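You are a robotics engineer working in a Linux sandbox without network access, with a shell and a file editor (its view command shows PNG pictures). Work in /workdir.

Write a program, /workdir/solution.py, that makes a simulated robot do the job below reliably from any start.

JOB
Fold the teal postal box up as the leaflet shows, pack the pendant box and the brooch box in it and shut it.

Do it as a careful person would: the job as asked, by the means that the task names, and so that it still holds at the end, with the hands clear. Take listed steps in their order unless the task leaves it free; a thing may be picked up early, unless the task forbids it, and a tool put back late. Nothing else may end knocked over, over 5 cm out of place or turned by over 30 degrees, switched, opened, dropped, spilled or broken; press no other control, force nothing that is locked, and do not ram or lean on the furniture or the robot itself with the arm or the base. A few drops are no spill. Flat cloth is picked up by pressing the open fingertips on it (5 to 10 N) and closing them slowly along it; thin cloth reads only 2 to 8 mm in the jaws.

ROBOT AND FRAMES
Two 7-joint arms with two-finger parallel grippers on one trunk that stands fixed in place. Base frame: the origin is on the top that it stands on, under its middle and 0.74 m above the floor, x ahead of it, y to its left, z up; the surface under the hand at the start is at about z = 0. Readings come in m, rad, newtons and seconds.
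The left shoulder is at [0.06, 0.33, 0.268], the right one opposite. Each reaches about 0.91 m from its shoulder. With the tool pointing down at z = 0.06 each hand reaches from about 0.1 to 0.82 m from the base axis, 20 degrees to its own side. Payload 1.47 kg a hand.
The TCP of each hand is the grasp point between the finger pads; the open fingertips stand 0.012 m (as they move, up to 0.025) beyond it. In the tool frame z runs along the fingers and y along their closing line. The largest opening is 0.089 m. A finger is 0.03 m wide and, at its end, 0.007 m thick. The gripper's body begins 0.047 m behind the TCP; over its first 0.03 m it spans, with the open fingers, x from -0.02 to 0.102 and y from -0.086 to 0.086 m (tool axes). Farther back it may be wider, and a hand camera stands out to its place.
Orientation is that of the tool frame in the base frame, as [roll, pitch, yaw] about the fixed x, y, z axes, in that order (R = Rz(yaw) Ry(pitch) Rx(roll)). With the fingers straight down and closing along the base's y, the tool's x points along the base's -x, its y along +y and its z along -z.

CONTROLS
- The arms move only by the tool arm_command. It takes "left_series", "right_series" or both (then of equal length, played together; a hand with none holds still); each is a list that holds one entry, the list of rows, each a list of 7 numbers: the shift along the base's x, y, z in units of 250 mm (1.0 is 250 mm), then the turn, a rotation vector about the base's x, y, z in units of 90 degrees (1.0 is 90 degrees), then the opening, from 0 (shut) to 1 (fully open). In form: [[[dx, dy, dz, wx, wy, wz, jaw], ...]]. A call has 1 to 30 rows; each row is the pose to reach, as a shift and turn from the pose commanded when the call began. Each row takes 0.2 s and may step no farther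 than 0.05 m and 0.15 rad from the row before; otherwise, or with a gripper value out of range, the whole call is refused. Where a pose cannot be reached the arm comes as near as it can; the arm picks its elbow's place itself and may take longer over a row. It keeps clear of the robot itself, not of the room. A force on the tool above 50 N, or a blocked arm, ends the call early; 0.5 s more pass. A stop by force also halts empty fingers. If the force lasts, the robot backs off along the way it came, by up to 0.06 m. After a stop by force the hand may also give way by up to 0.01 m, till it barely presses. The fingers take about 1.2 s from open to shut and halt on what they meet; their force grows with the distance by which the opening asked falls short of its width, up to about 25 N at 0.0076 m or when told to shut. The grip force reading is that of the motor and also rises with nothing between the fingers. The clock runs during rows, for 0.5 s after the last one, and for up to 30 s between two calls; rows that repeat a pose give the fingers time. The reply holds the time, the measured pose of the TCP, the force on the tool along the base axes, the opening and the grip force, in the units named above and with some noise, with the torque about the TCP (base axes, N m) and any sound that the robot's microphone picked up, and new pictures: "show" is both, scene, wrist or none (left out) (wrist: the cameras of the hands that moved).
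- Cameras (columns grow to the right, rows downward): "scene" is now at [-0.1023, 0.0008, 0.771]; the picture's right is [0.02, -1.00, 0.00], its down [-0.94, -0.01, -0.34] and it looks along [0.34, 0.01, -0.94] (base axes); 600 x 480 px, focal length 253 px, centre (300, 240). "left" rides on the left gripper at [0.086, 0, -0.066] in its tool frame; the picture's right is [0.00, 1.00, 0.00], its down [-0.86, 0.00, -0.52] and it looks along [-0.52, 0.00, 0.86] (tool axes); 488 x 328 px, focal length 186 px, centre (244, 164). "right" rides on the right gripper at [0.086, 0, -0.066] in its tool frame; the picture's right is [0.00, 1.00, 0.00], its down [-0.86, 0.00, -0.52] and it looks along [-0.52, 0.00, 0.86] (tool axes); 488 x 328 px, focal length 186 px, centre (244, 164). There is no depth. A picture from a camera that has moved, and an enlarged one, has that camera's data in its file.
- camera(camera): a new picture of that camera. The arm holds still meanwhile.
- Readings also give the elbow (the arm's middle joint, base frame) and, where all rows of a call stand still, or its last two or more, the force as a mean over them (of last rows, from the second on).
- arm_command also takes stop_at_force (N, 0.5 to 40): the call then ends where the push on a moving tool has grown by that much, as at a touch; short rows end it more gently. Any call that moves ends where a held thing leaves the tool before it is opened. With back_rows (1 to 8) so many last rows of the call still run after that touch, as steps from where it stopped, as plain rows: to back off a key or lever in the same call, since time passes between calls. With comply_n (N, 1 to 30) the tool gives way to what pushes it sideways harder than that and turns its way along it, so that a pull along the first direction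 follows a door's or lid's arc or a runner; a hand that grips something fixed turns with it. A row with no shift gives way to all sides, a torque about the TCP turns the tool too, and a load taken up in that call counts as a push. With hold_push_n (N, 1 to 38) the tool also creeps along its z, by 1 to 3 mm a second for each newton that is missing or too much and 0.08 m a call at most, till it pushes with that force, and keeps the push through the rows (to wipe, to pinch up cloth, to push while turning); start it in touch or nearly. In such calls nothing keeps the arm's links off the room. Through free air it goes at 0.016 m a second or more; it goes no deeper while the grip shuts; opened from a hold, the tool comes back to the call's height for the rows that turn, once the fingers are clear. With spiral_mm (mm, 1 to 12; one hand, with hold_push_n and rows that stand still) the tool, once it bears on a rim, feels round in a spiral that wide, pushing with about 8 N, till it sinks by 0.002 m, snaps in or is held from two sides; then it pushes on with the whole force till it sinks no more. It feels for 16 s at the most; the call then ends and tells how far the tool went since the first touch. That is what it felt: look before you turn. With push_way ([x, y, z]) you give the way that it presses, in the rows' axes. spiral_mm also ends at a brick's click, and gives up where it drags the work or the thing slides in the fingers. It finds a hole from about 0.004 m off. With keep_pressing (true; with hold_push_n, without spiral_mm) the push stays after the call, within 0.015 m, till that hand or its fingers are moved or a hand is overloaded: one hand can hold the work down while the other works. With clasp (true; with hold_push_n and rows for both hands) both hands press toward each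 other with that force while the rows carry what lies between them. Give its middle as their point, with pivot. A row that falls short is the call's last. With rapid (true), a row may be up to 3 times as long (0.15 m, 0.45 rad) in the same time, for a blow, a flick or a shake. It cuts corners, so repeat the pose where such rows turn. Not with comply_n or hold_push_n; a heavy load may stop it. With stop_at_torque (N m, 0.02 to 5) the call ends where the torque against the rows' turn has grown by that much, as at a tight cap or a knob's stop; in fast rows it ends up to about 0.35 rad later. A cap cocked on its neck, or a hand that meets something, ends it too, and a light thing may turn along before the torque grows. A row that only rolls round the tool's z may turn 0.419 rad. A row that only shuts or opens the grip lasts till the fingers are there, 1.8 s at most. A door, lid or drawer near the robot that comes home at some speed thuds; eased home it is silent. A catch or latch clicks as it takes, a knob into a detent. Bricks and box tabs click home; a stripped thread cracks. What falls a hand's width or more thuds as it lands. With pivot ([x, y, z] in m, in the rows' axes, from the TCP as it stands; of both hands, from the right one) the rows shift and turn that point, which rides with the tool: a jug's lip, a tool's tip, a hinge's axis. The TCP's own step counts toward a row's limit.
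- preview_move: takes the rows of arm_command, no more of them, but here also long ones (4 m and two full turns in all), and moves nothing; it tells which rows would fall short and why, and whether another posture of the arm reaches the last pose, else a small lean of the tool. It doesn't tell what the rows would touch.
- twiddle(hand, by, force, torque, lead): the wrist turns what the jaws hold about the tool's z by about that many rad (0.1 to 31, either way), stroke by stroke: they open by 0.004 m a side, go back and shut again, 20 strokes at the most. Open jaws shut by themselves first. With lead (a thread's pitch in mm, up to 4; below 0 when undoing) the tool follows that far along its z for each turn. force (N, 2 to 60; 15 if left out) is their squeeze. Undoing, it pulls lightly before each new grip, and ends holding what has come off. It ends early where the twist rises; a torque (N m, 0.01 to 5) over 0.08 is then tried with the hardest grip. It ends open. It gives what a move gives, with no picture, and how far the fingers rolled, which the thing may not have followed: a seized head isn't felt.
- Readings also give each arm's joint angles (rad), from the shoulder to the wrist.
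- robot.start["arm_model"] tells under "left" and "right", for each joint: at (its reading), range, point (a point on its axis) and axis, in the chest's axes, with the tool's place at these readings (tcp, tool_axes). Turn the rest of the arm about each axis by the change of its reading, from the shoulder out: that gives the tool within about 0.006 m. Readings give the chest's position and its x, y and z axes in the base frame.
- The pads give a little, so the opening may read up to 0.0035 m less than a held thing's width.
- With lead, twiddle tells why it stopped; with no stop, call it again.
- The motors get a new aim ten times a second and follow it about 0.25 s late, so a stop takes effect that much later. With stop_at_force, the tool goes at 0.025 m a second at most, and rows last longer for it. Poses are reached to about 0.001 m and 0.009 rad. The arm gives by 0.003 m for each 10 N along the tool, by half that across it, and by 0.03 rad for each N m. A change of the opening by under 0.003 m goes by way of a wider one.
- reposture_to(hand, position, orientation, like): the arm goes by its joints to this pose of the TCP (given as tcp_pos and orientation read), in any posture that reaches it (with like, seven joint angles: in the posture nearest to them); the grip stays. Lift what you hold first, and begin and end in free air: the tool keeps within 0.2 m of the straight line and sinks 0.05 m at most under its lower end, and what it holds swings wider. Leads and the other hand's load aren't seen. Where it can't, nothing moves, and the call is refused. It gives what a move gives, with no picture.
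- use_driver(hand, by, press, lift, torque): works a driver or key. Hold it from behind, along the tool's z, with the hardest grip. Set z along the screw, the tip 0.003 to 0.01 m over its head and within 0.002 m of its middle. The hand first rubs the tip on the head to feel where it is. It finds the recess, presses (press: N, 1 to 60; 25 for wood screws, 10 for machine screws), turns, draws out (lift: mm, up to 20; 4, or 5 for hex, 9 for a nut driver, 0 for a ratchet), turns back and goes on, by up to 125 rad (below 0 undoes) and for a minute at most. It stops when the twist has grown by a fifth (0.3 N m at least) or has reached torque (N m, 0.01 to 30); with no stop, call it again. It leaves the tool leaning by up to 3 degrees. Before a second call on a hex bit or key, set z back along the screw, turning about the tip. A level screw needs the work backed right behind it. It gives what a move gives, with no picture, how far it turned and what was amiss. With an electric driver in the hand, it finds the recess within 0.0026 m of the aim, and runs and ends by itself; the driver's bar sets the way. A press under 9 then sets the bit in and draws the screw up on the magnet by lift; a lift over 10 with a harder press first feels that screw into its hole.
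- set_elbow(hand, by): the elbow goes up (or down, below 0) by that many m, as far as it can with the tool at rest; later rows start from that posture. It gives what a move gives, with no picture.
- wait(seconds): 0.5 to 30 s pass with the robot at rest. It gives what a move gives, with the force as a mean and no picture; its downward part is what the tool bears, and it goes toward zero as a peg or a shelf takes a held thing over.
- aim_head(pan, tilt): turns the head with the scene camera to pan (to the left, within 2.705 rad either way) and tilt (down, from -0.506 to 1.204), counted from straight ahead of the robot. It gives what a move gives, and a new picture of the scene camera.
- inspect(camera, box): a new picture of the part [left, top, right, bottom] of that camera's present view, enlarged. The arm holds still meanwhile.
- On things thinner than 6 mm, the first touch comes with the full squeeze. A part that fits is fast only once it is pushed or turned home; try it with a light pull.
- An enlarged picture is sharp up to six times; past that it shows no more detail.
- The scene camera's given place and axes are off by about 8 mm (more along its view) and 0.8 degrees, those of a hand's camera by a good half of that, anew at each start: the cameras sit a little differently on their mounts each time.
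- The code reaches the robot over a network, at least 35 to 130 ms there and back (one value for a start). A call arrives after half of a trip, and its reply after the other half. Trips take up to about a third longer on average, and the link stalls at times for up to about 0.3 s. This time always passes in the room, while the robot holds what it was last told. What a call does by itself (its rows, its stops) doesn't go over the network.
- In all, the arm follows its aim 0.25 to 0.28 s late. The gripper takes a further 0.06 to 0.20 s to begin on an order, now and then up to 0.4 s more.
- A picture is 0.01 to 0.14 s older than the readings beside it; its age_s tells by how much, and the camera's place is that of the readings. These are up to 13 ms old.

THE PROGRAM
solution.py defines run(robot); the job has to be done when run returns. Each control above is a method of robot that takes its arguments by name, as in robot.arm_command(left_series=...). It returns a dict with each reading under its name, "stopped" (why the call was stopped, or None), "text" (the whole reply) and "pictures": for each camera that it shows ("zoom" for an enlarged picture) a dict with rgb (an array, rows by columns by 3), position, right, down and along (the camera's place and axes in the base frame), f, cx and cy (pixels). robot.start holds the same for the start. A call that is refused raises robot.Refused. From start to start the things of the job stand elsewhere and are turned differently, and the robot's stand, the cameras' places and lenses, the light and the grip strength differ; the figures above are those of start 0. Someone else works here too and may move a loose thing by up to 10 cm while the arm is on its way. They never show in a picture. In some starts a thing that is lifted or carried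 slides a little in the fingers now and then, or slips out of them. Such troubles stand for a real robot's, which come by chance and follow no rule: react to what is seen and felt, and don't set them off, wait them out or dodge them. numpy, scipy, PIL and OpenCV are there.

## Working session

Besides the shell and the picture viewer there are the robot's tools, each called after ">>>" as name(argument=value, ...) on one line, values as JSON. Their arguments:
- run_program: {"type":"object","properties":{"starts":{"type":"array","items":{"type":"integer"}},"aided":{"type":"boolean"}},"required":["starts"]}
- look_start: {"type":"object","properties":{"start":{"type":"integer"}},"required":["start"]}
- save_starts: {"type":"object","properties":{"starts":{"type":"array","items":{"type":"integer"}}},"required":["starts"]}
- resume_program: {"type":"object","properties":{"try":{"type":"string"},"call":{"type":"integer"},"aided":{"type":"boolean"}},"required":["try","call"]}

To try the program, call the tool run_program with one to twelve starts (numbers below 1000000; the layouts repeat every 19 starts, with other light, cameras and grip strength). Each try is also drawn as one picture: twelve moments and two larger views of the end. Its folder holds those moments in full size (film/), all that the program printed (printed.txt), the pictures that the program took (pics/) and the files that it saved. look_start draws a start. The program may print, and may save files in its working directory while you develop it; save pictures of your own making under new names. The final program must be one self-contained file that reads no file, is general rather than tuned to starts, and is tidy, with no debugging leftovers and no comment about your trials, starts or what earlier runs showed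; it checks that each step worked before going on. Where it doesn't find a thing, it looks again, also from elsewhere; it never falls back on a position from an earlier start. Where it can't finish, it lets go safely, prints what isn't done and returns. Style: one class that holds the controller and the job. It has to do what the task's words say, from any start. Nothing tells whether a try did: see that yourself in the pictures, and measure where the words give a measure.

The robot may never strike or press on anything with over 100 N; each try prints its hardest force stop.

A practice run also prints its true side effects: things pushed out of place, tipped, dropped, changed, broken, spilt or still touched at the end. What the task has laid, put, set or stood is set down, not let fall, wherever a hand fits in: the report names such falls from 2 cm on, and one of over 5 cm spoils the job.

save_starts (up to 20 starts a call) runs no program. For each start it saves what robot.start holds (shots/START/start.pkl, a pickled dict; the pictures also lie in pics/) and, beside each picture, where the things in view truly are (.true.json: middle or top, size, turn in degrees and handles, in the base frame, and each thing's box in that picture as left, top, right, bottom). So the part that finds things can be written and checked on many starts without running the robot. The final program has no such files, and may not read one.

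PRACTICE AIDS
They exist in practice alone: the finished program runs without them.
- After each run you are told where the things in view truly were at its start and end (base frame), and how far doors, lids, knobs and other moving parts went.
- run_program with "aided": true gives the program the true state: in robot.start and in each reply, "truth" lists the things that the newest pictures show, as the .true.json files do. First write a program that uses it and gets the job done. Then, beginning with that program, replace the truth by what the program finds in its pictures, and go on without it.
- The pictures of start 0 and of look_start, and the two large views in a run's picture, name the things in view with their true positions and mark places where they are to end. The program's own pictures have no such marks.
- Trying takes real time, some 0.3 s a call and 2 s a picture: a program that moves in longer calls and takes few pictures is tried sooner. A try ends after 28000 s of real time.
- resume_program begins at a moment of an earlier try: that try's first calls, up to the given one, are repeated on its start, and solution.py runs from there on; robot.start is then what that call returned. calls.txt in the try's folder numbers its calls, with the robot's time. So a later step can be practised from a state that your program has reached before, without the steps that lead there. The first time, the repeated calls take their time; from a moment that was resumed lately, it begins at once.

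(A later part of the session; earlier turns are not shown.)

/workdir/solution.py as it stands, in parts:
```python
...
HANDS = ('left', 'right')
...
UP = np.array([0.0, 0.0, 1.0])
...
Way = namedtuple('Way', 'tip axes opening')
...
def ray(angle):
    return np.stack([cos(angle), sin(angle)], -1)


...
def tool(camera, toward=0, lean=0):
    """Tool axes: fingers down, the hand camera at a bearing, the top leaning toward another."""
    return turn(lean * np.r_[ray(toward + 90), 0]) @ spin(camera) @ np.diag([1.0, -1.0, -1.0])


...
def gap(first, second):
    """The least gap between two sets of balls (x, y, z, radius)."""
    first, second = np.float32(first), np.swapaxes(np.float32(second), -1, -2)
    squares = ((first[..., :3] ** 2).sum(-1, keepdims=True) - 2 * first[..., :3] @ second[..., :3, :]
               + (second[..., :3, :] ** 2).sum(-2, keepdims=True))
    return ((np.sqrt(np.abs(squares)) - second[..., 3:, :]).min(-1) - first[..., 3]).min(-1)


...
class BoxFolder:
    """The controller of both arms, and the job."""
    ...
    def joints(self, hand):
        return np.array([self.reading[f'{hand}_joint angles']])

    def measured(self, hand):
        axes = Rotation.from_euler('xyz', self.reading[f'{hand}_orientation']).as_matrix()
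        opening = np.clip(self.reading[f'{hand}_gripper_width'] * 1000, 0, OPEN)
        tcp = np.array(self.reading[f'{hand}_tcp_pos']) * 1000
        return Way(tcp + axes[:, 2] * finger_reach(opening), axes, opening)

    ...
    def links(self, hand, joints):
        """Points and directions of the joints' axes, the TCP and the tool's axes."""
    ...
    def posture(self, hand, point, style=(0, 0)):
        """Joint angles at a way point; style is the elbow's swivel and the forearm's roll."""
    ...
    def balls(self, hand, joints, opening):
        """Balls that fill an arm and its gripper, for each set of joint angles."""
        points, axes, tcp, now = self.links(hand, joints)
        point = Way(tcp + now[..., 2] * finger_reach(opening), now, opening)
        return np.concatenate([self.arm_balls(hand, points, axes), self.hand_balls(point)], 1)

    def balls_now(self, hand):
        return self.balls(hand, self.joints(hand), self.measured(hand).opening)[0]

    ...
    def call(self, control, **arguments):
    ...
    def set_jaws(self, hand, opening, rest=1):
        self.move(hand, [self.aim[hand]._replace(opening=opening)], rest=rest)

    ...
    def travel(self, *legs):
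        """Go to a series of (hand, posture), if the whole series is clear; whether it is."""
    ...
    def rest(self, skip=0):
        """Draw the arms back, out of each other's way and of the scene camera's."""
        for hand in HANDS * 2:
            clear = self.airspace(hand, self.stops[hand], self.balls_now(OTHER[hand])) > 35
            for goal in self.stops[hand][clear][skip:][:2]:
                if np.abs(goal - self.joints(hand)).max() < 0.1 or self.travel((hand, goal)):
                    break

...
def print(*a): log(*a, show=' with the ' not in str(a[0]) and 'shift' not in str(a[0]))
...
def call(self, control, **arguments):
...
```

```bash
cd /workdir; cat src/h_tasks.py
```

```text
    # Holding and touching

    def hover(self, shape=None):
        """A height at which the fingers clear the box."""
        return max(100, *(self.surface(BOX, folds={**(shape or {}), 'reared': reared})[:, 2].max()
                          + 30 for reared in (0, 1)))

    @staticmethod
    def holds_at(spots, aways):
        """Kinds of hold, leaning away or upright, each at all of some spots, the best first."""
        kinds = [(away + behind, away, lean, 44) for away in aways
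                 for behind, lean in ((0, 24), (0, 12), (180, 18))]
        kinds += [(camera, 0, 0, 24) for camera in (0, 90, 180, 270)]
        return [[touching((*spot, CARD), UP, tool(*kind), opening) for spot in spots]
                for *kind, opening in kinds]

    def with_holds(self, works, shapes, holds):
        """Options that pair each path with holds that keep clear of it and of the box."""
        points = np.concatenate([self.surface(BOX, folds=shapes[i]) for i in (1, -1)])
        standing = as_balls(points[points[:, 2] > 14])
        height = max(self.hover(shapes[i]) for i in (0, -1))
        holds = [[[raised(hold, height), hold] for hold in kind
                  if gap(self.hand_balls(hold), standing) > -3
                  and (self.hand_balls(hold)[4:] @ [0, 0, 1, -1]).min() > 8] for kind in holds]
        options = []
        for path, act in works:
            busy = np.array([self.hand_balls(point) for point in spaced(path, 40, 15)])
            for kind in holds:
                options += [Option(hold, path, act) for hold in kind
                            if gap(self.hand_balls(hold[1]), busy).min() > 3
                            and gap(self.hand_balls(hold[0]), busy[[0, -1]]).min() > 3][:1]
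        return options

    def hold(self, hand, path, against=None, force=28, steady=False):
        """Press the box down with one hand, braced against a push that is to come.

        A steady hold is kept by the robot's force control, so that it outlasts a stop.
        """
        self.go(hand, path[:1])
        self.go(hand, [lifted(path[-1], 8)], 14)
        depth = force / 7
        for _ in range(4):
            self.go(hand, [lifted(path[-1], -depth)], 4, rest=2)
            lack = force - self.force(hand)[2]
            if abs(lack) < 3:
                break
            depth += np.clip(lack / max((force - lack) / depth, 2.5), -3, 6)
        pinned = self.measured(hand).tip
        if lack > 0.3 * force or abs(pinned[2] - path[-1].tip[2]) > 7:
            raise Setback(f'the {hand} hand does not hold the box down')
        if against is not None:
            brace = np.clip((self.force(hand) + 6 * against) * [1, 1, 0] / 1.3, -10, 10)
            self.go(hand, [path[-1]._replace(tip=path[-1].tip + brace - 1.2 * depth * UP)], 2, rest=2)
            self.note(BOX, self.pose + (self.measured(hand).tip - pinned) * [1, 1, 0])
        if steady:
            self.move(hand, [self.aim[hand]], rest=3, hold_push_n=force, keep_pressing=True,
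                      push_way=[0, 0, -1])

    def bite(self, hand, edge, out, camera, force):
        """Press the sides of the fingers against an edge on the table, so as to lift it.

        Gives how far out the edge really is, and how far in and up the hand must aim from there.
        """
        def at(outside, height):
            return [touching(edge + outside * out + height * UP, out, tool(camera), 25)]

        self.go(hand, at(8, 60) + at(8, 8))
        self.go(hand, at(8, -0.5), 4, rest=2)
        idle, start = self.force(hand) @ out, self.tip(hand)
        if self.measured(hand).tip[2] > 1.8:
            raise Setback('the fingers came down on the card')
        for outside in (-3, -6, -9):
            self.go(hand, at(outside, -0.5), 3, rest=2)
            if self.force(hand) @ out - idle > 3:
                break
        else:
            raise Setback('no edge was felt')
        shift, depth, height = 8 + (self.tip(hand) - start) @ out, force / 2.2, -1.5
        for _ in range(5):
            self.go(hand, at(shift - depth, height), 2, rest=3)
            lack, support = force + idle - self.force(hand) @ out, self.force(hand)[2]
            above = (self.tip(hand) - start)[2]
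            if abs(lack) < 2 and above < 0.6 and support < 5:
                break
            depth += np.clip(lack / 2, -3, 3)
            height += -above - 0.5 if above > 0.4 else np.clip((support - 2) / 4, 0, 3)
        return shift, depth, height + 0.5

    def pinch(self, hand, width):
        self.set_jaws(hand, 0, rest=3)
        found = self.measured(hand).opening
        if not width - 5 < found < width + 3:
            raise Setback(f'the fingers closed to {found:.0f} mm, not to {width:.0f} mm')

    # Folding a panel up from the table

    @staticmethod
    def arc(hinge, outward, length, camera, angle, depth=0, lift=0):
        """Where the fingers push a panel: on its edge till it stands, then on its face."""
        out = np.r_[ray(outward), 0]
        axes = tool(camera, outward, np.interp(angle, (60, 130), (0, 10)))
        if angle <= 90:
            far = length * cos(angle) + 1.5 * sin(angle) - depth * np.interp(angle, (30, 70), (1, 0))
            high = (length * sin(angle) - np.interp(angle, (0, 40, 90), (0, 2, 12 if length < 60 else 5))
                    + lift * np.interp(angle, (40, 70), (1, 0)))
            return touching(hinge + far * out + high * UP, out, axes, 25)
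        normal = out * sin(angle) - UP * cos(angle)
        return touching(hinge + (out * cos(angle) + UP * sin(angle)) * (length - 12)
                        + 1.5 * (normal + UP), normal, axes, 25)

    def fold_task(self, crease, outward, length, end, least, holds, shape, force=14, dwell=1,
                  offsets=(0,)):
        """Fold a crease so far that it keeps at least some angle when it has sprung back."""
        reared = float(PANELS[crease].hinge[1] > 60)
        shapes = [shape] + [{**shape, 'reared': reared, crease: angle}
                            for angle in (*range(0, min(end, 110), 12), 0.6 * (end - 15))]
        options, out = [], np.r_[ray(outward), 0]
        for offset in offsets:
            aside = offset * ray(outward + 90)
            hinge = np.r_[PANELS[crease].hinge + aside, 0]
            works = []
            for camera in (outward, outward + 180):
                arc = partial(self.arc, hinge, outward, length, camera)
                path = [arc(0, -8), arc(45), arc(min(end, 90)), arc(end), arc(0.5 * end - 20, -12)]
                works.append(([raised(path[0], self.hover(shape)), *path,
                               raised(path[-1], self.hover(shapes[-1]))],
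                              partial(self.fold, crease, hinge, outward, length, camera, end,
                                      force, dwell)))
            options += self.with_holds(works, shapes, [
                [hold._replace(tip=hold.tip + np.r_[aside, 0]) for hold in kind] for kind in holds])
        return Task(f'fold the {crease}', options, shapes, shape[crease] >= least)

    def fold(self, crease, hinge, outward, length, camera, end, force, dwell, hand, hold):
        out, start = np.r_[ray(outward), 0], self.folds[crease]
        self.hold(OTHER[hand], hold, out)
        shift = depth = lift = 0
        low = length * sin(start) < 18
        if low:
            shift, depth, lift = self.bite(hand, hinge + length * cos(start) * out, out, camera,
                                           force if start < 8 else force / 2)
        arc = partial(self.arc, hinge + shift * out, outward, length, camera)
        if not low:
            entry = lifted(arc(start, -12), -8)
            self.go(hand, [raised(entry, self.hover()), entry, lifted(arc(start), -8)], 20)
        angles = [angle for angle in (*range(5, 50, 5), *range(50, end, 10), end)
                  if angle > min(start + 3, end - 1)]
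        self.go(hand, [arc(angle, depth, lift) for angle in angles if angle <= 90],
                5 if length < 60 else 10, rest=1)
        if end > 90:
            self.go(hand, [arc(angle) for angle in angles if angle > 90], 10, rest=1)
        self.call('wait', seconds=dwell)
        loose = 0.5 * end - 20
        back = [arc(angle, 0, -5) for angle in np.arange(end - 12, loose, -12)] + [arc(loose, -12)]
        self.go(hand, [point._replace(opening=30) for point in back], 15)

    def side_task(self, name, shape):
        s = SIDE[name]
        holds = self.holds_at([(-u * s, 0) for u in (20, 35, 50, 62)], [90 + 90 * s])
        return self.fold_task(f'{name} side', 90 - 90 * s, 44.5, 142, 72, holds, shape, dwell=8,
                              offsets=(0, 30, -30))

    def wing_task(self, name, shape):
        s = SIDE[name]
        holds = self.holds_at([(-u * s, 181) for u in (20, 35, 50, 60)], [90 + 90 * s])
        return self.fold_task(f'{name} wing', 90 - 90 * s, 36.5, 172, 84, holds, shape)

    def flap_task(self, shape):
        """The flap is left springy, for its rubbing on the inner wall keeps the lid shut."""
        holds = self.holds_at([(0, v) for v in (165, 150, 135, 124)], [270])
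        return self.fold_task('flap', 90, 37, 100, 38, holds, shape)

    def back_wall_task(self, shape):
        """The back crease is the stiffest, so the body is reared up against the pinned wall."""
        holds = [[touching((0, 95, CARD), UP, tool(90, 90, 38), 20)]]
        return self.fold_task('back wall', 270, 129.5, 84, 25, holds, shape, force=9, dwell=8)

    # The ears

    def ear_path(self, s, t, camera, angle, outside=0):
        """Where the shut fingers push an ear, low down, so as not to bend the side out."""
        axes = tool(camera)
        along = np.array([-s * sin(angle), t * cos(angle), 0])
        normal = np.array([s * cos(angle), t * sin(angle), 0])
        x, y = np.abs(normal @ axes[:, :2])
        thick = max(15 * x + 10.5 * y, 8 * x + 16.5 * y)
        return way([89 * s, 61 * t, 12] + 38 * along + (1.5 + outside + thick) * normal, axes, 8)

    def ear_task(self, name, which, least, shape):
        s, t, crease = SIDE[name], 1 if which == 'back' else -1, f'{name} {which} ear'
        end = 168 if which == 'back' else 142
        shapes = [shape] + [{**shape, crease: angle} for angle in (*range(0, 110, 12), 0.52 * end)]
        start, works = max(shape[crease] - 25, 0), []
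        for camera in 90 - 90 * s + np.array([0, 90, -90, 180]):
            at = partial(self.ear_path, s, t, camera)
            entry = at(start, 22 if start < 20 else 3)
            path = [raised(entry, 100), entry, at(90), at(end), at(55), raised(at(55), 100)]
            works.append((path, partial(self.ear, at, entry, start, end)))
        spots = [(-35 * s, 0), (-55 * s, 0), (-55 * s, -30 * t), (0, -30 * t), (-50 * s, 150)]
        options = self.with_holds(works, shapes, self.holds_at(spots, [90 + 90 * s, 180 + 90 * t]))
        return Task(f'fold the {crease}', options, shapes, shape[crease] >= least)

    def ear(self, at, entry, start, end, hand, hold):
        self.hold(OTHER[hand], hold, force=18)
        self.go(hand, [raised(entry, 100), entry], 30)
        self.go(hand, [at(angle) for angle in (*np.arange(start, end, 15), end)], 12, rest=3)
        self.go(hand, [at(angle) for angle in (*range(end - 20, 60, -20), 55)], 25)

    # The front wall

    @staticmethod
    def front_edge(wall, top):
        """The lower corner of the inner wall's free edge, with its two creases bent."""
        far, high = (45.2 * ray(wall) + 6.5 * ray(wall + top / 2) + 43 * ray(wall + top)
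                     + 1.5 * ray(wall + top - 90))
        return np.array([0, -64 - far, 1.5 + high])

    def curl_task(self, shape):
        """Lift the front off the table and curl it, far enough for the fingers to take it."""
        shapes = [shape] + [{**shape, 'front wall': wall, 'wall top': top}
                            for wall in (0, 13, 40, 26) for top in (0, 20, 65, 43)]
        out, works = np.array([0, -1, 0]), []
        for camera in (270, 90):
            over = [touching((0, v, z), out, tool(camera, 270, 20), 25) for v, z in
                    ((-85, 66), (-50, 68), (-36, 62), (-50, 72), (-90, 72), (-150, 70))]
            start = touching((0, -166, 0), out, tool(camera), 25)
            works.append(([raised(start, 100), start, *over[::2], raised(over[-1], 100)],
                          partial(self.curl, camera, over)))
        options = self.with_holds(works, shapes, self.holds_at([(0, 38), (0, 48)], [90]))
        done = shape['front wall'] > 9 and shape['front wall'] + shape['wall top'] > 55
        return Task('curl the front wall', options, shapes, done)

    def curl(self, camera, over, hand, hold):
        out = np.array([0, -1, 0])
        self.hold(OTHER[hand], hold, out)
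        edge = self.front_edge(self.folds['front wall'], self.folds['wall top'])
        if edge[2] < 18:
            path = []
            shift, depth, lift = self.bite(hand, edge * [1, 1, 0], out, camera,
                                           11 if edge[2] < 6 else 6)
        else:
            shift, depth, lift = 0, 0, -8
            path = [touching(edge + far * out + lift * UP, out, tool(camera), 25)
                    for far in (12, -5)]
            self.go(hand, [raised(path[0], 100), path[0]])
        for angle in (3, 6, 9, 12, 16, 20, 25, 30):
            point = self.front_edge(angle, 2 * angle)
            if point[1] > edge[1] + 6 or edge[2] < 6:
                point += ((shift - depth * np.interp(angle, (10, 25), (1, 0.6))) * out
                          + (lift - max(angle - 10, 0) / 2) * UP)
                path.append(touching(point, out, tool(camera, 270, max(angle - 12, 0) * 0.8), 25))
        self.go(hand, path, 3)
        self.go(hand, over[:3], 6)
        self.go(hand, over[3:], 15)

    def lock_task(self, shape):
        """Stand the front wall up, roll the inner wall over the ears and seat its tabs."""
        locked = {**shape, 'front wall': 90, 'wall top': 85, 'inner wall': 95,
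                  **{f'{name} {part}': 90 for name in SIDE for part in ('side', 'front ear')}}
        shapes = [shape] + [{**shape, 'front wall': wall, 'wall top': top, 'inner wall': inner}
                            for wall in (30, 50, 70) for top, inner in ((45, 0), (45, 25), (50, 50))]
        works = []
        for camera in (0, 180):
            path = [way((0, -64 - far, z), tool(camera, 270, lean), opening,
                        (0, cos(camera) * opening / 2)) for far, z, lean, opening in (
                (122, 100, 40, 42), (120, 14, 40, 42), (100, 14, 40, 42), (85, 23, 40, 42),
                (60, 36, 40, 42), (12, 36, 40, 42), (3.5, 36, 40, 42), (3.5, 30, 38, 42),
                (3.5, 24, 35, 42), (2.5, 26, 26, 42), (2, 26, 18, 38), (2, 25, 9, 34),
                (2, 24, 0, 30), (2, 18, 0, 30), (2, 12, 0, 26), (2, 6, 0, 26))]
            works.append(([*path[:2], path[6], path[-1], raised(path[-1], 100)],
                          partial(self.lock, path)))
        options = self.with_holds(works, shapes + [locked], self.holds_at([(0, 38), (0, 48)], [90]))
        done = shape['front wall'] > 80 and shape['wall top'] + shape['inner wall'] > 165
        return Task('lock the front wall', options, shapes + [locked], done)

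    def lock(self, path, hand, hold):
        def upright(v, z, opening):
            return way((0, v, z), path[-1].axes, opening)

        self.hold(OTHER[hand], hold, steady=True)
        self.find(BOX, self.views(), anywhere=False)
        self.go(hand, path[:2], 30)
        self.go(hand, path[2:], 10, 5)
        self.rise(OTHER[hand], 60)
        self.go(hand, [upright(-57, 6, 18), upright(-60, 7, 0)], 2, rest=3)
        self.pinch(hand, 9.5)
        self.go(hand, [upright(-60.5, 7, 30)], rest=1)
        self.go(hand, [upright(-60.5, 56, 30), upright(-53, 56, 4)], rest=2)
        self.go(hand, [upright(-53, 43, 4)], 3, rest=2)

    # Setting the body down, and shutting the lid

    def lower_task(self, shape):
        """Rock the reared body back onto its floor, by one of its sides."""
        top, options = shape['back wall'], []
        for ahead, s, camera in itertools.product((0.5, 0, 1), (1, -1), (90, 270)):
            path = [way(turn((-angle, 0, 0)) @ (87 * s, -74, 22) + (0, 64, 1.5),
                        tool(camera, 90, angle - ahead * top), 36) for angle in np.linspace(top, 0, 6)]
            entry, leave = (point._replace(tip=point.tip - 50 * point.axes[:, 2])
                            for point in (path[0], path[-1]))
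            path = [raised(entry, self.hover(shape)), entry, *path, leave, lifted(leave, 60)]
            options.append(Option(None, path, partial(self.lower, path)))
        shapes = [{**shape, 'reared': reared} for reared in (shape['reared'], 0.5, 0)]
        return Task('set the body down', options, shapes, not shape['reared'])

    def lower(self, path, hand, _):
        self.go(hand, path[:3], 20)
        self.pinch(hand, CARD)
        self.go(hand, [point._replace(opening=0) for point in path[3:-2]], 6, 3, holding=True)
        self.set_jaws(hand, 36)
        self.go(hand, path[-2:], 20)

    @staticmethod
    def lid_path(u, camera, wall, lid):
        """The stretches of the way that shuts the lid, with the open fingers astride it.

        The rear finger pushes the lid over; the front one bends the flap and guides it in.
        """
        def on_lid(wall, slope, far):
            return (64, 1.5) + 45.3 * ray(wall) + far * ray(slope) + 1.5 * ray(slope - 90)

        def finger(point, lean, opening=88, which=1):
            return way((u, *point), tool(camera, 90, lean), opening,
                       (0, -which * cos(camera) * opening / 2))

        def pushing(slope, wall=None):
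            slopes = (60, 70, 80, 90, 100, 110, 120, 130, 140, 148)
            usual, far, lean = (np.interp(slope, slopes, values) for values in (
                (60, 68, 76, 82, 86, 88, 90, 90, 90, 90), (101, 98, 92, 84, 76, 70, 68, 68, 68, 68),
                (28, 28, 28, 28, 27, 26, 24, 21, 17, 14)))
            wall = min(usual, slope) if wall is None else wall
            if slope <= 62:
                return finger(on_lid(wall, slope, 119.2) - 18 * ray(62), 28)
            return finger(on_lid(wall, slope, far), lean)

        def bending(wall, slope, flap):
            rear = on_lid(wall, slope, 68)
            front = (on_lid(wall, slope, 117.7) - 1.5 * ray(slope - 90) + 29 * ray(slope + flap)
                     + 1.5 * ray(slope + flap - 90))
            run, climb = rear - front
            return finger(rear, -np.degrees(np.arctan2(climb, run)), np.hypot(run, climb))

        start = pushing(wall + lid, wall)
        start = start._replace(tip=start.tip + 10 * np.r_[0, ray(-28)])
        entry = start._replace(tip=start.tip - 65 * start.axes[:, 2])
        over = [pushing(slope) for slope in (*range(20, 150, 10), 148) if slope > wall + lid + 3]
        bend = [bending(*angles) for angles in
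                ((89, 148, 47), (89, 148, 60), (89, 148, 72), (88, 149, 85), (87, 152, 97))]
        guide = [finger((v, z), lean, 56, -1) for v, z, lean in (
            (-47, 63, -11), (-47, 54, -15), (-48, 52, -10), (-50, 52, -5), (-56, 52, -2),
            (-64, 56, 8), (-90, 58, 12))]
        return [lifted(entry, 30), entry, start], over, bend, guide

    def shut_task(self, shape):
        options = []
        for s in (1, -1):
            hold = way((-25 * s, -70, 44), tool(270, 270, 32), 50)
            for camera in (90 - 90 * s,):
                stretches = self.lid_path(48 * s, camera, shape['back wall'], shape['lid'])
                path = [*stretches[0], *stretches[1][::3], *stretches[3][1::5],
                        stretches[3][-1]._replace(tip=np.array([110 * s, -50, 110]))]
                options.append(Option([raised(hold, 130), hold], path,
                                      partial(self.shut, stretches, path[-1])))
        shapes = [shape] + [{**shape, 'back wall': wall, 'lid': lid}
                            for wall in (35, 50, 65, 80) for lid in (0, 20, 40, 60)]
        shapes += [{**shape, 'back wall': 88, 'lid': lid, 'flap': flap}
                   for lid, flap in ((60, 50), (75, 75), (85, 60), (92, 88))]
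        done = shape['back wall'] + shape['lid'] > 174 and shape['flap'] > 70
        return Task('shut the lid', options, shapes, done)

    def shut(self, stretches, away, hand, hold):
        entry, over, bend, guide = stretches
        self.hold(OTHER[hand], hold, force=22, steady=True)
        self.go(hand, entry, 20, rest=2)
        self.go(hand, over, 8)
        self.go(hand, bend, 3, 2, rest=2)
        self.go(hand, guide, 2.5, 2, rest=2)
        self.call('wait', seconds=15)
        self.go(hand, [lifted(guide[-1], 15)], 4)
        self.go(hand, [away])
```

```bash
cd /workdir; cat src/i_job.py src/z_dev.py; cat ed.py dev.py
```

```text
    # Looking

    def views(self, cameras=('scene', *HANDS)):
        return [self.see(camera) for camera in cameras]

    def head_view(self, pan):
        return self.see('scene', self.call('aim_head', pan=pan, tilt=1.2)['pictures']['scene'])

    def look(self, thing=BOX, shapes=(), **cameras):
        """Bring a thing's pose up to date, if need be by searching from elsewhere.

        Gives how far it is from where it was thought to be; no end far if the arms had to move.
        """
        thought = self.poses[thing]
        if self.find(thing, self.views(**cameras), shapes):
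            return np.inf if thought is None else pose_distance(thought, self.poses[thing])
        for skip in range(0, 10, 2):
            self.rest(skip)
            views = [self.head_view(pan) for pan in ((0.6, -0.6, 0.0) if skip else (0.0,))]
            if self.find(thing, views + self.views(HANDS), shapes):
                return np.inf
        raise Setback(f'the {thing} is not to be seen')

    def survey(self):
        """Find the table, the walls, the leaflet and the things."""
        pictures = [self.robot.start['pictures']['scene'],
                    self.call('aim_head', pan=0.0, tilt=1.2)['pictures']['scene']]
        for _ in range(2):
            views = [self.see('scene', picture) for picture in pictures]
            self.find_table(views)
        self.find(BOX, views)
        self.find_leaflet(views)
        for item in ITEMS:
            self.find(item, views)
        self.rest()
        if self.pose is None:
            self.look()

    def calibrate(self):
        """Learn how the cameras sit on their mounts, from views of the blank from all sides."""
        for _ in range(3):
            views = [self.see('scene')]
            for hand, (side, height) in itertools.product(HANDS, ((0, 80), (120, 240), (240, 140))):
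                paths = [[way((u, v, height), tool(side + aside), OPEN)]
                         for u, v in ((0, 50), (0, 130), (0, -30), (80, 50), (-80, 50))
                         for aside in (0, 35, -35)]
                task = Task('view', [Option(None, path, None) for path in paths], [self.folds], False)
                plan = self.rate(task, self.pose[None], 30, [hand])[1][0]
                if plan and self.approach(plan.postures, plan.balls):
                    views.append(self.see(hand))
            self.rest()
            views = [self.masked(view, BOX) for view in (*views, self.see('scene'))]
            fit = self.refine(BOX, views, self.pose, cameras=list(self.mounts),
                              reaches=(24, 12, 8, 5, 3, 2))
            self.dev('calibrated', fit)
            if fit.quality > 0.7:
                self.note(BOX, fit.pose)
                views = [self.see('scene'), views[0]]
                self.find_table(views)
                self.find_leaflet(views)
                return
            self.mounts = {camera: np.zeros(6) for camera in self.mounts}
            self.look()
        raise Setback('the cameras do not agree on where the blank is')

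    # Moving the small boxes

    def transfer_plans(self, item, spots, bearings, costs, base):
        """Plans, the best first, to take a small box to a spot: hand, posture, balls, way, end."""
        start, (width, length, _) = self.poses[item], ITEMS[item]
        things = np.concatenate([self.surface(thing, pose)[::2] for thing, pose in self.poses.items()
                                 if thing != item and pose is not None])
        shares = np.linspace(0, 1, 20)[:, None, None]
        ignore = [item, *self.contents()]
        for lean, style in itertools.product((0, 25, 42), STYLES):
            found = []
            for hand, camera, back in itertools.product(
                    HANDS, range(90, 450, 90 if length < 70 else 180), {-lean, lean}):
                grip = way((*-back / 5 * ray(camera), 4 + 15 * sin(lean)),
                           tool(camera, camera, back), width + 24)
                pick = [placed(point, start[None]) for point in (raised(grip, 100), grip)]
                if self.track(hand, pick, style, ignore)[2].min() < 5:
                    continue
                changes = wrap(np.subtract(bearings, start[2] + camera))
                changes = [c for c in (*changes, *changes - 360 * np.sign(changes))
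                           if abs(c) < (100 if len(bearings) > 2 else 290)]
                cases = np.array(list(itertools.product(range(len(spots)), changes,
                                                        (0, 90, -90, 180, -180))))
                which = cases[:, 0].astype(int)
                shift = np.c_[spots[which] - start[:2], cases[:, 1]]
                aside = shift[:, [1, 0, 2]] * [1, -1, 0] * cases[:, 2:]
                poses = start + shares * shift + np.sin(np.pi * shares) * aside / (
                    np.linalg.norm(shift[:, :2], axis=1, keepdims=True) + 1)
                heights = np.zeros(poses.shape[:2])
                for level in (160, 100, 50, 46, 20, 5):
                    higher = cKDTree(np.r_[things[things[:, 2] > level, :2], [(1e4, 0)]])
                    heights[higher.query(poses[..., :2])[0] > 85] = level + 5
                path = [placed(point, poses[0]) for point in (raised(grip, 100), grip)]
                path += [lifted(placed(grip, pose), height) for pose, height in zip(poses, heights)]
                path += [lifted(placed(grip, poses[-1]), np.full(len(cases), z)) for z in (base, 100)]
                first, balls, room = self.track(hand, path, style, ignore)
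                swept = np.array([self.box_room(self.rim(item), some, [item]) for some in poses])
                room = np.minimum(room.min(1), swept.min(0) + np.maximum(8 - swept[0], 0))
                score = (costs[which] + np.linalg.norm(np.diff(poses, axis=0), axis=2).sum(0)
                         + 3 * heights.mean(0) - 25 * np.minimum(room, 20) + 1e6 * (room < 5))
                i = score.argmin()
                if room[i] >= 5:
                    found.append((score[i], hand, first[i], balls[i],
                                  [Way(point.tip[i], point.axes[i], point.opening) for point in path],
                                  poses[-1, i]))
            yield from (plan[1:] for plan in sorted(found, key=lambda plan: plan[0])[:2])

    def transfer(self, item, spots, bearings, costs, base=0):
        """Take a small box to one of some spots, low over the table, and set it down."""
        for _ in range(5):
            for hand, first, balls, path, end in self.transfer_plans(item, spots, bearings, costs, base):
                if self.approach({hand: first}, balls):
                    break
            else:
                raise Setback(f'no hand can take the {item} where it is to go')
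            self.move(hand, path[:1], rest=2)
            if self.look(item, cameras=[hand]) < 4:
                break
        else:
            raise Setback(f'the {item} does not stay in its place')
        try:
            self.move(hand, [lifted(path[1], 25)])
            self.move(hand, path[1:2], 5, rest=1, stop_at_force=15)
            self.pinch(hand, ITEMS[item][0])
            shut = [point._replace(opening=0) for point in path]
            self.move(hand, shut[2:-2], 25, 6, holding=True)
            self.note(item, end)
            self.pinch(hand, ITEMS[item][0])
            self.move(hand, [lifted(shut[-2], 8)], 15, holding=True)
            self.move(hand, shut[-2:-1], 3, rest=2, holding=True)
            self.set_jaws(hand, ITEMS[item][0] + 6)
        finally:
            self.rise(hand, 100)
            self.set_jaws(hand, OPEN)
            self.look(item, cameras=[hand])

    def clear_away(self, item):
        """Set a small box aside, out of the space that the folding needs."""
        def remoteness(spots):
            return np.linalg.norm(spots[..., None, :2] - [self.pose[:2], (260, 0)], axis=-1).min(-1)

        self.look(item, cameras=['scene'])
        spots = np.array(list(itertools.product(range(100, 760, 50), range(-700, 750, 50))), float)
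        spots = spots[self.box_room(np.array([(*65 * ray(a), 5) for a in range(0, 360, 45)]),
                                    np.c_[spots, 0 * spots[:, 0]]) > 10]
        poses = np.c_[spots, 0 * spots[:, 0]]
        within = [self.track(hand, [placed(way((0, 0, 4), tool(camera), 76), poses)], STYLES[0],
                             [item])[2][:, 0] > 20 for hand in HANDS for camera in (0, 90, 180, 270)]
        spots = spots[np.sum(within, 0) > 1]
        costs = 5 * np.maximum(480 - remoteness(spots), 0)
        best = np.argsort(costs + np.linalg.norm(spots - self.poses[item][:2], axis=1))[:30]
        if remoteness(self.poses[item]) < min(400, remoteness(spots[best[0]]) - 40):
            self.transfer(item, spots[best], np.arange(0, 360, 45), costs[best])

    def pack_task(self, item, u, shape):
        paths = [[way((u, 0, z), tool(camera), 60) for z in (self.hover(shape), 7)]
                 for camera in (0, 180)]
        options = [Option(None, path, partial(self.pack, item, u)) for path in paths]
        return Task(f'pack the {item}', options, [shape], item in self.contents())

    def pack(self, item, u, *_):
        self.transfer(item, place(np.array([(u, 0, 0)]), self.pose)[:, :2],
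                      self.pose[2] + np.array([0, 180]), np.zeros(1), CARD)

    # Moving the postal box

    def shift(self, stages):
        """Slide the box to a place where the hands can do the next tasks."""
        self.bad_places.append(self.pose)
        view = self.see('scene')
        for item in set(ITEMS) - set(self.contents()):
            self.check_on(item, view)
        poses, grips, graph = self.carry_map()
        count, flat = len(poses), grips[0][1].tip[2] <= CARD
        here = pose_distance(poses, self.pose).argmin()
        target = self.best_place(stages, poses, dijkstra(graph, False, here)[:count])
        print('   shift from', self.pose.round(), 'to', poses[target].round())
        costs, onward = dijkstra(graph, False, target, return_predecessors=True)
        for _ in range(16):
            if pose_distance(self.pose, poses[target]) < (12 if flat else 7):
                return
            detours = np.tile(pose_distance(poses, self.pose), len(grips))
            scores = np.where(detours < 45, 3 * detours + costs[count:], np.inf)
            for node in count + np.argsort(scores)[:min(np.isfinite(scores).sum(), 60)]:
                (hand, grip), leg = grips[node // count - 1], []
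                while node >= count:
                    leg.append(poses[node % count])
                    node = onward[node]
                if self.carry(hand, grip, np.array(leg[len(leg) > 1:]), flat):
                    break
            else:
                raise Setback('the box cannot be carried on from here')

    def carry(self, hand, grip, leg, flat):
        """Slide the box through poses, as far as one grip allows; whether it allows any."""
        ends = [placed(point, self.pose[None]) for point in (raised(grip, self.hover()), grip)]
        first, balls, room = self.track(hand, ends + [placed(grip, pose[None]) for pose in leg],
                                        STYLES[0], self.contents())
        exits = self.track(hand, [placed(raised(grip, self.hover()), leg)], STYLES[0],
                           self.contents())[2]
        if room[0, :3].min() < 4 or pose_distance(self.pose, leg[-1]) < 5:
            return False
        # Pressed card slips under the fingers, so it is drawn in short pulls.
        fine = (room[0, 2:] > 4) & (exits[:, 0] > 4) & (
            pose_distance(leg, self.pose) < (130 if flat else np.inf))
        leg = leg[:max(np.cumprod(fine).sum(), 1)]
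        if not self.approach({hand: first[0]}, balls[0, :len(leg) + 2]):
            return False
        if self.look() > 12:
            return True
        try:
            self.go(hand, [raised(grip, self.hover()), lifted(grip, 8 if flat else 45)])
            self.go(hand, [lifted(grip, -2 if flat else 1)], 5 if flat else 12)
            if flat:
                self.move(hand, [self.aim[hand]], rest=3, hold_push_n=12)
                self.move(hand, [placed(grip, pose) for pose in leg], 12, 4, hold_push_n=12)
            else:
                self.pinch(hand, CARD)
                shut = lifted(grip, 1)._replace(opening=0)
                self.move(hand, [placed(shut, pose) for pose in leg], 16, 5, rest=1, holding=True)
                self.set_jaws(hand, grip.opening)
            self.note(BOX, self.pose + pose_change(self.pose, leg[-1]) * (0.6 if flat else 1))
        finally:
            self.rise(hand, self.hover())
            self.look()
        return True

    # The job

    def stages(self):
        """The leaflet's steps and the packing, in order; within a stage the order is free."""
        return [
            [partial(self.side_task, name) for name in SIDE],
            [partial(self.ear_task, name, which, 62) for name in SIDE for which in ('front', 'back')],
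            [self.curl_task],
            [self.lock_task],
            [partial(self.ear_task, name, 'back', 84) for name in SIDE],
            [self.back_wall_task],
            [partial(self.wing_task, name) for name in SIDE] + [self.flap_task],
            [self.lower_task],
            [partial(self.pack_task, 'pendant box', -30), partial(self.pack_task, 'brooch box', 44)],
            [self.shut_task]]

    def perform(self, task, plan):
        print(f'{task.name} with the {plan.hand} hand')
        if not self.approach(plan.postures, plan.balls):
            self.barred[plan.hand].append(plan.postures[plan.hand])
            raise Setback('the arms find no way past each other')
        if self.look() > 12:
            return
        try:
            plan.option.act(plan.hand, plan.option.hold)
        finally:
            self.rise(plan.hand, plan.option.path[-1].tip[2])
            if plan.option.hold:
                self.rise(OTHER[plan.hand], plan.option.hold[0].tip[2])
            self.look(BOX, task.shapes)

    def forget_setbacks(self):
        self.barred, self.bad_places = {hand: [] for hand in HANDS}, []

    def work_through(self, stages):
        """Do the first stage's tasks, each till it is seen to be done."""
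        tries = Counter()
        self.forget_setbacks()
        for _ in range(10 + 3 * len(stages[0])):
            tasks = [task for task in (build(dict(self.folds)) for build in stages[0])
                     if not task.done]
            if not tasks:
                return
            try:
                for task in tasks:
                    (room,), (plan,) = self.rate(task, self.pose[None], 20)
                    if room > 5:
                        tries[task.name] += 1
                        if tries[task.name] % 3 == 0:
                            self.barred[plan.hand].append(plan.postures[plan.hand])
                        self.perform(task, plan)
                        break
                else:
                    self.shift(stages)
            except Setback as setback:
                print(f'  setback: {setback}')
        raise Setback('could not ' + ' and '.join(task.name for task in tasks))

    @staticmethod
    def persist(step, *arguments):
        """Do a step that helps the job, with a few tries; the job may also do without it."""
        for _ in range(4):
            try:
                return step(*arguments)
            except Setback as setback:
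                print(f'  setback: {setback}')

    def run(self):
        stages = self.stages()
        try:
            self.survey()
            self.calibrate()
            for item in ITEMS:
                self.persist(self.clear_away, item)
            while stages:
                self.work_through(stages)
                stages.pop(0)
            print('The postal box is folded, packed and shut.')
        except Setback as setback:
            print(f'Not done: {setback}.')
        self.rest()


def run(robot):
    BoxFolder(robot).run()


SHORT = {'left side': 'ls', 'right side': 'rs', 'left front ear': 'lfe', 'right front ear': 'rfe', 'left back ear': 'lbe',
         'right back ear': 'rbe', 'front wall': 'fw', 'wall top': 'wt', 'inner wall': 'iw', 'back wall': 'bw', 'lid': 'lid',
         'left wing': 'lw', 'right wing': 'rw', 'flap': 'fl'}
import builtins, os
LOG = open('log.txt', 'w')
def log(*a, show=False):
    builtins.print(*a, file=LOG, flush=True)
    if show: builtins.print(*a)
def print(*a): log(*a, show=' with the ' not in str(a[0]) and 'shift' not in str(a[0]))
_call = BoxFolder.call
def call(self, control, **arguments):
    reply = _call(self, control, **arguments)
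    self.count = getattr(self, 'count', 0) + 1
    if not hasattr(self, 'truth'): self.truth = {}
    if control not in ('camera', 'aim_head'): self.truth = {}
    for t in reply.get('truth') or []:
        if control in ('camera', 'aim_head'):
            self.truth[t['name'].replace('teal postal box', '').strip().replace('lid ', '') or BOX] = t
    if reply.get('stopped'):
        log('   STOP', self.count, reply['stopped'][:70], self.reading['left_force'], self.reading['right_force'], show='held thing' not in reply['stopped'])
    for line in reply['text'].split('\n'):
        if 'heard' in line or 'out of reach' in line: log('   !', self.count, line[:120], show='click' not in line)
    if control == 'arm_command' and self.pose is not None:
        h = 'left' if 'left_series' in arguments else 'right'
        builtins.print(self.count, h[0], self.tip(h), f'w{self.measured(h).opening:.0f}', self.force('left'), self.force('right'), file=TRACE, flush=True)
    if control in ('arm_command', 'reposture_to') and self.leaflet is not None:
        for h in HANDS:
            b = self.balls_now(h); c = self.room(b[None, 4:], list(ITEMS))[0]
            if c < 0: log('   tight', self.count, h, round(c), np.argmin([self.room(x[None], list(ITEMS)) for x in b[4:]]) + 4, self.measured(h).tip)
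    for t in reply.get('truth') or []:
        if t['name'] == 'postal box leaflet' and self.leaflet is not None:
            now = np.r_[np.array(t['centre'][:2]) * 1000, t['yaw']]
            if np.abs(now - getattr(self, 'leaf', 0)).max() > 1.5:
                self.leaf = now; e = self.leaflet + np.r_[ray(self.leaflet[2] + 90) * 96.5, 0] - now
                log('   LEAFLET', self.count, now, 'est err', e[:2] @ spin(now[2])[:2, :2], round(wrap(e[2], 180), 1))
    if control == 'wait' and arguments['seconds'] >= 1 and 'truth' in self.robot.start and PEEK:
        T = {t['name'].replace('teal postal box', '').strip().replace('lid ', ''): t for c in ('scene', *HANDS) for t in self.robot.camera(camera=c).get('truth') or []}
        self.count += 3
        log('      peek', ' '.join(f"{SHORT[k]}={t['now']:.0f}" for k, t in T.items() if k in SHORT and abs(t['now'] - self.folds[k]) > 8))
    return reply
PEEK = True
TRACE = open('trace.txt', 'w')
def dev(self, thing, fit):
    T = getattr(self, 'truth', {}); q, pose, folds = fit
    out = f'   [{getattr(self, "count", 0)}] {thing[:7]} q{q:.2f}'
    if pose is None: return log(out)
    out += ' %.0f,%.0f,%.0f' % tuple(pose)
    if thing in ITEMS:
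        t = T.get(thing)
        if t: out += ' err %.1f %.1f %.1f' % tuple(np.r_[pose[:2] - np.array(t['centre'][:2]) * 1000, wrap(pose[2] - t['yaw'], 90)])
        return log(out)
    if BOX in T:
        yaw = T[BOX]['yaw']; flat = not T[BOX].get('tilt')
        cs = [np.array(T[k]['pivot'][:2]) * 1000 - spin(yaw)[:2, :2] @ m for k, m in
              (('back wall', (0, 64)), ('front wall', (0, -64)), ('left side', (-86.5, 0)), ('right side', (86.5, 0))) if k in T and (flat or k == 'back wall')]
        if flat: cs.append(np.array(T[BOX]['centre'][:2]) * 1000)
        else: out += f' tilt{T[BOX]["tilt"]:.0f}'
        if cs: out += ' err ' + ' '.join(f'{x:.1f}' for x in np.r_[(pose[:2] - np.mean(cs, 0)) @ spin(yaw)[:2, :2], wrap(pose[2] - yaw)])
    last = self.__dict__.setdefault('last', {})
    for k, a in folds.items():
        t = T.get(k, {}).get('now', np.nan)
        if k in SHORT and (abs(a - last.get(k, 0)) > 6 or abs(a - t) > 7):
            out += f' {SHORT[k]}={a:.0f}' + (f'({t:.0f})' if abs(a - t) > 1.5 else '' if t == t else '?'); last[k] = a
    log(out + (' reared' if folds['reared'] else ''))
import pickle, copy
_find = BoxFolder.find
STATES = open('states.pkl', 'wb')
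def find(self, thing, views, shapes=(), anywhere=True):
    keep = {k: getattr(self, k, None) for k in ('aim', 'mounts', 'greys', 'table', 'edge_heights', 'leaflet', 'poses', 'folds', 'count', 'truth')}
    keep['aim'] = {h: tuple(w) for h, w in self.aim.items()}
    keep['reading'] = {k: v for k, v in self.reading.items() if k not in ('pictures', 'truth', 'text')}
    pickle.dump((keep, thing, [v.camera for v in views], list(shapes)), STATES); STATES.flush()
    return _find(self, thing, views, shapes, anywhere)
BoxFolder.find = find
BoxFolder.call, BoxFolder.dev = call, dev
np.set_printoptions(precision=1, suppress=True, linewidth=200)
"edit helpers"
def sub(f,a,b,n=1):
    s=open(f).read(); assert s.count(a)>=1,(f,a)
    if n: assert s.count(a)==n,(f,a,s.count(a))
    open(f,'w').write(s.replace(a,b))
def cut(f,a,b,new):
    s=open(f).read(); i=s.index(a); j=s.index(b,i) if b else len(s); open(f,'w').write(s[:i]+new+s[j:])
A,B,C,D,E,F,G,H,I,Z=[f'/workdir/src/{n}.py' for n in 'a_head b_class c_arms d_shape e_vision f_motion g_plan h_tasks i_job z_dev'.split()]
"offline helpers"
import glob,pickle,json,sys,time
import numpy as np
np.set_printoptions(precision=1,suppress=True,linewidth=200)
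def load(extra=''):
    fs=sorted(glob.glob('/workdir/src/[a-y]*.py')); g={'__name__':'sol'}
    src=''.join(open(f).read() for f in fs); open('/tmp/sol.py','w').write(src)
    exec(compile(src,'/tmp/sol.py','exec'),g); g['BoxFolder'].dev=lambda *a:None; return g
class Fake:
    class Refused(Exception): pass
    def __init__(s,n): s.start=pickle.load(open(f'/workdir/shots/{n}/start.pkl','rb'))
def truth(n,cam='scene'):
    T=json.load(open(f'/workdir/shots/{n}/pics/000_{cam}.true.json')); T=T if isinstance(T,list) else T.get('things',T)
    return {t['name']:t for t in T}
IDS=[i for i in range(19) if i!=15]
def sheet(ims,cols,out='/workdir/pics/a.png'):
    import cv2
    h=max(i.shape[0] for i in ims); w=max(i.shape[1] for i in ims); M=np.zeros((h*((len(ims)+cols-1)//cols),w*cols,3),np.uint8)
    for k,i in enumerate(ims): M[k//cols*h:k//cols*h+i.shape[0],k%cols*w:k%cols*w+i.shape[1]]=i if i.ndim==3 else i[...,None]
    cv2.imwrite(out,M[...,::-1])
def states(run):
    f=open(glob.glob(f'/workdir/runs/{run}*')[0]+'/states.pkl','rb'); L=[]
    try:
        while 1: L.append(pickle.load(f))
    except EOFError: return L
def restore(g,S,keep):
    import copy; keep=copy.deepcopy(keep); g.__dict__.update(keep); g.aim={h:S['Way'](*w) for h,w in keep['aim'].items()}
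def pair(a,b):
    D=np.linalg.norm(a[:,None,:3]-b[None,:,:3],axis=-1)-a[:,None,3]-b[None,:,3]; i,j=np.unravel_index(D.argmin(),D.shape); return int(D.min()),int(i),int(j)
```

```bash
cd /workdir; ls runs | tail -12; for s in 2 3; do grep -h "refused" runs/064_start$s*/log.txt | sort | uniq -c | head -5; done; cat t5.py; ls runs/064_start2*
```

```text
059_start0
059_start3
060_start0
061_start0
062_start18
063_start18
064_start1
064_start2
064_start3
064_start4
064_start5
064_start6
     18   setback: reposture_to was refused: it found no way there; nothing moved
      9   setback: reposture_to was refused: it found no way there; nothing moved
"offline kinematic dry run of the planner"
from dev import *; import sys,traceback
from scipy.spatial.transform import Rotation as Rot
S=load(); W=pickle.load(open('worlds.pkl','rb')); B=S['BoxFolder']; HANDS=S['HANDS']; OTHER=S['OTHER']
class Dry(B):
    worst=(99,); task='start'
    def setq(s,h,q):
        _,_,t,a=s.links(h,q[None]); s.reading=dict(s.reading); s.reading[h+'_joint angles']=list(q); s.reading[h+'_tcp_pos']=t[0]/1000
        s.reading[h+'_orientation']=Rot.from_matrix(a[0]).as_euler('xyz'); s.reading[h+'_gripper_width']=s.aim[h].opening/1000
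    def call(s,c,**k):
        s.n+=1
        if c=='reposture_to': s.setq(k['hand'],np.array(k['like']))
        return {'stopped':None,'text':''}
    def move(s,h,path,step=40,swing=7,**k):
        q=s.joints(h); s.n+=1
        for p in S['spaced']([s.aim[h],*path],60,15)[1:]:
            q,ok=s.follow(h,q,S['Way'](p.tip[None],p.axes[None],p.opening))
            b=s.balls(h,q,p.opening); I=list(S['ITEMS']); o=s.balls_now(OTHER[h]); gp=S['gap']
            c=dict(room=s.room(b[:,4:],I)[0],own=s.clearance(h,b,I)[0]+5,other=min(gp(b[0,4:17],o[4:]),gp(b[0,17:],o[4:17])),hands=gp(b[0,17:],o[17:])+12,joint=s.joint_room(h,q)[0]*100 if ok[0] else -1)
            k=min(c,key=c.get)
            if c[k]<s.worst[0]: s.worst=(c[k],k,h,q[0],p.tip,s.task,np.argmin([s.room(x[None],I) for x in b[0,4:]])+4)
        s.aim[h]=path[-1]; s.setq(h,q[0])
    def look(s,thing=0,shapes=(),cameras=0):
        if shapes: s.folds=dict(shapes[-1])
        return 0
    def pinch(s,*a): pass
    def find(s,*a,**k): return None
    def check_on(s,*a): pass
    def see(s,*a): return None
    def hold(s,h,path,*a,**k): s.go(h,path)
    def bite(s,h,e,o,c,f): s.go(h,[S['touching'](e,o,S['tool'](c),25)]); return 0,0,0
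    def force(s,h): return np.array([0,-5,0])
    def perform(s,t,p):
        o=p.option; d=lambda w:(int(np.degrees(np.arctan2(w.axes[1,0],w.axes[0,0]))),int(np.degrees(np.arccos(-w.axes[2,2].clip(-1,1)))))
        if V: print(f'{time.time()-s.t0:4.0f}s',d(o.path[0]),o.hold and (d(o.hold[1]),o.hold[1].tip[:2]),[round(q[2],1) for q in p.postures.values()],end=' ')
        s.task=t.name; super().perform(t,p); s.task='after '+t.name
        if s.worst[0]<4: print('      !!',*s.worst); s.worst=(99,)
V='-v' in sys.argv
if not V:
    import builtins
    S['print']=lambda *a,**k: None if ' with the ' in str(a[0]) else builtins.print(' >',a[-1],end='') if 'shift' in a[0] else builtins.print(*a,**k)
for n in [int(a) for a in sys.argv[1:] if a!='-v'] or IDS:
    Dry.n=0; g=Dry(Fake(n)); g.t0=time.time(); g.__dict__.update(W[n]); print('==',n,g.pose,end='')
    try:
        g.rest()
        for it in S['ITEMS']: g.clear_away(it)
        st=g.stages()
        while st: g.work_through(st); st.pop(0)
        print('   DONE',g.n,f'{time.time()-g.t0:.0f}s')
    except S['Setback'] as e: print('   FAILED',e,f'{time.time()-g.t0:.0f}s')
    sys.stdout.flush()
calls.txt
film
film.png
log.txt
pics
printed.txt
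solution.py
states.pkl
trace.txt
```

```bash
cd /workdir; cat > exp_guard.py <<'EOF'


def run(robot):
    import pickle
    g = BoxFolder(robot); g.dev = lambda *a: None
    rng = np.random.default_rng(1); data = []
    g.rest()
    home = {h: g.joints(h)[0] for h in HANDS}
    def go(h, q):
        _, _, (tcp,), (axes,) = g.links(h, q[None])
        try:
            r = g.call('reposture_to', hand=h, position=(tcp / 1000).tolist(), orientation=Rotation.from_matrix(axes).as_euler('xyz').tolist(), like=q.tolist())
            g.aim[h] = g.measured(h); return True
        except Setback: return False
    for k in range(36):
        try:
            if k == 18:
                for h in HANDS: g.set_jaws(h, 25)
            L = Way(np.array([380, 30, 170.]), tool(rng.choice([0, 90, -90, 45, -45]), 90, rng.choice([0, 0, 24])), g.aim['left'].opening)
            ql, ok = g.posture('left', L)
            g.travel(('right', home['right'])); g.travel(('left', ql[0]))
            ax = tool(rng.choice([0, 90, -90, 45, -45]), 270, rng.choice([0, 0, 24]))
            d = np.r_[ray(rng.choice([-90, -60, -120])), 0]; dz = rng.choice([0, 0, 40, -40])
            far = np.arange(330, 20, -4.)
            Q, ok = g.posture('right', Way(L.tip + far[:, None] * d + dz * UP, np.repeat(ax[None], len(far), 0), g.aim['right'].opening))
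            o = g.balls_now('left'); B = g.balls('right', Q, g.aim['right'].opening)
            G = gap(B[:, 4:], o[4:])
            i = np.flatnonzero(G < 60)[0]
            g.travel(('right', Q[i]))
            while G[i] > -8 and go('right', Q[i + 1]): i += 1
            D = np.linalg.norm(B[i + 1][:, None, :3] - o[None, :, :3], axis=-1) - B[i + 1][:, None, 3] - o[None, :, 3]
            print(k, 'refused at', G[i + 1].round(), np.unravel_index(D.argmin(), D.shape), flush=True)
            data.append((ql[0], Q[i], Q[i + 1], g.aim['left'].opening, G[i] > -8))
            go('right', Q[max(i - 12, 0)])
        except Exception as e: print(k, 'err', e)
    pickle.dump(data, open('guard.pkl', 'wb'))
EOF
cat src/[a-i]*.py exp_guard.py > solution.py
```

```text
(no output)
```

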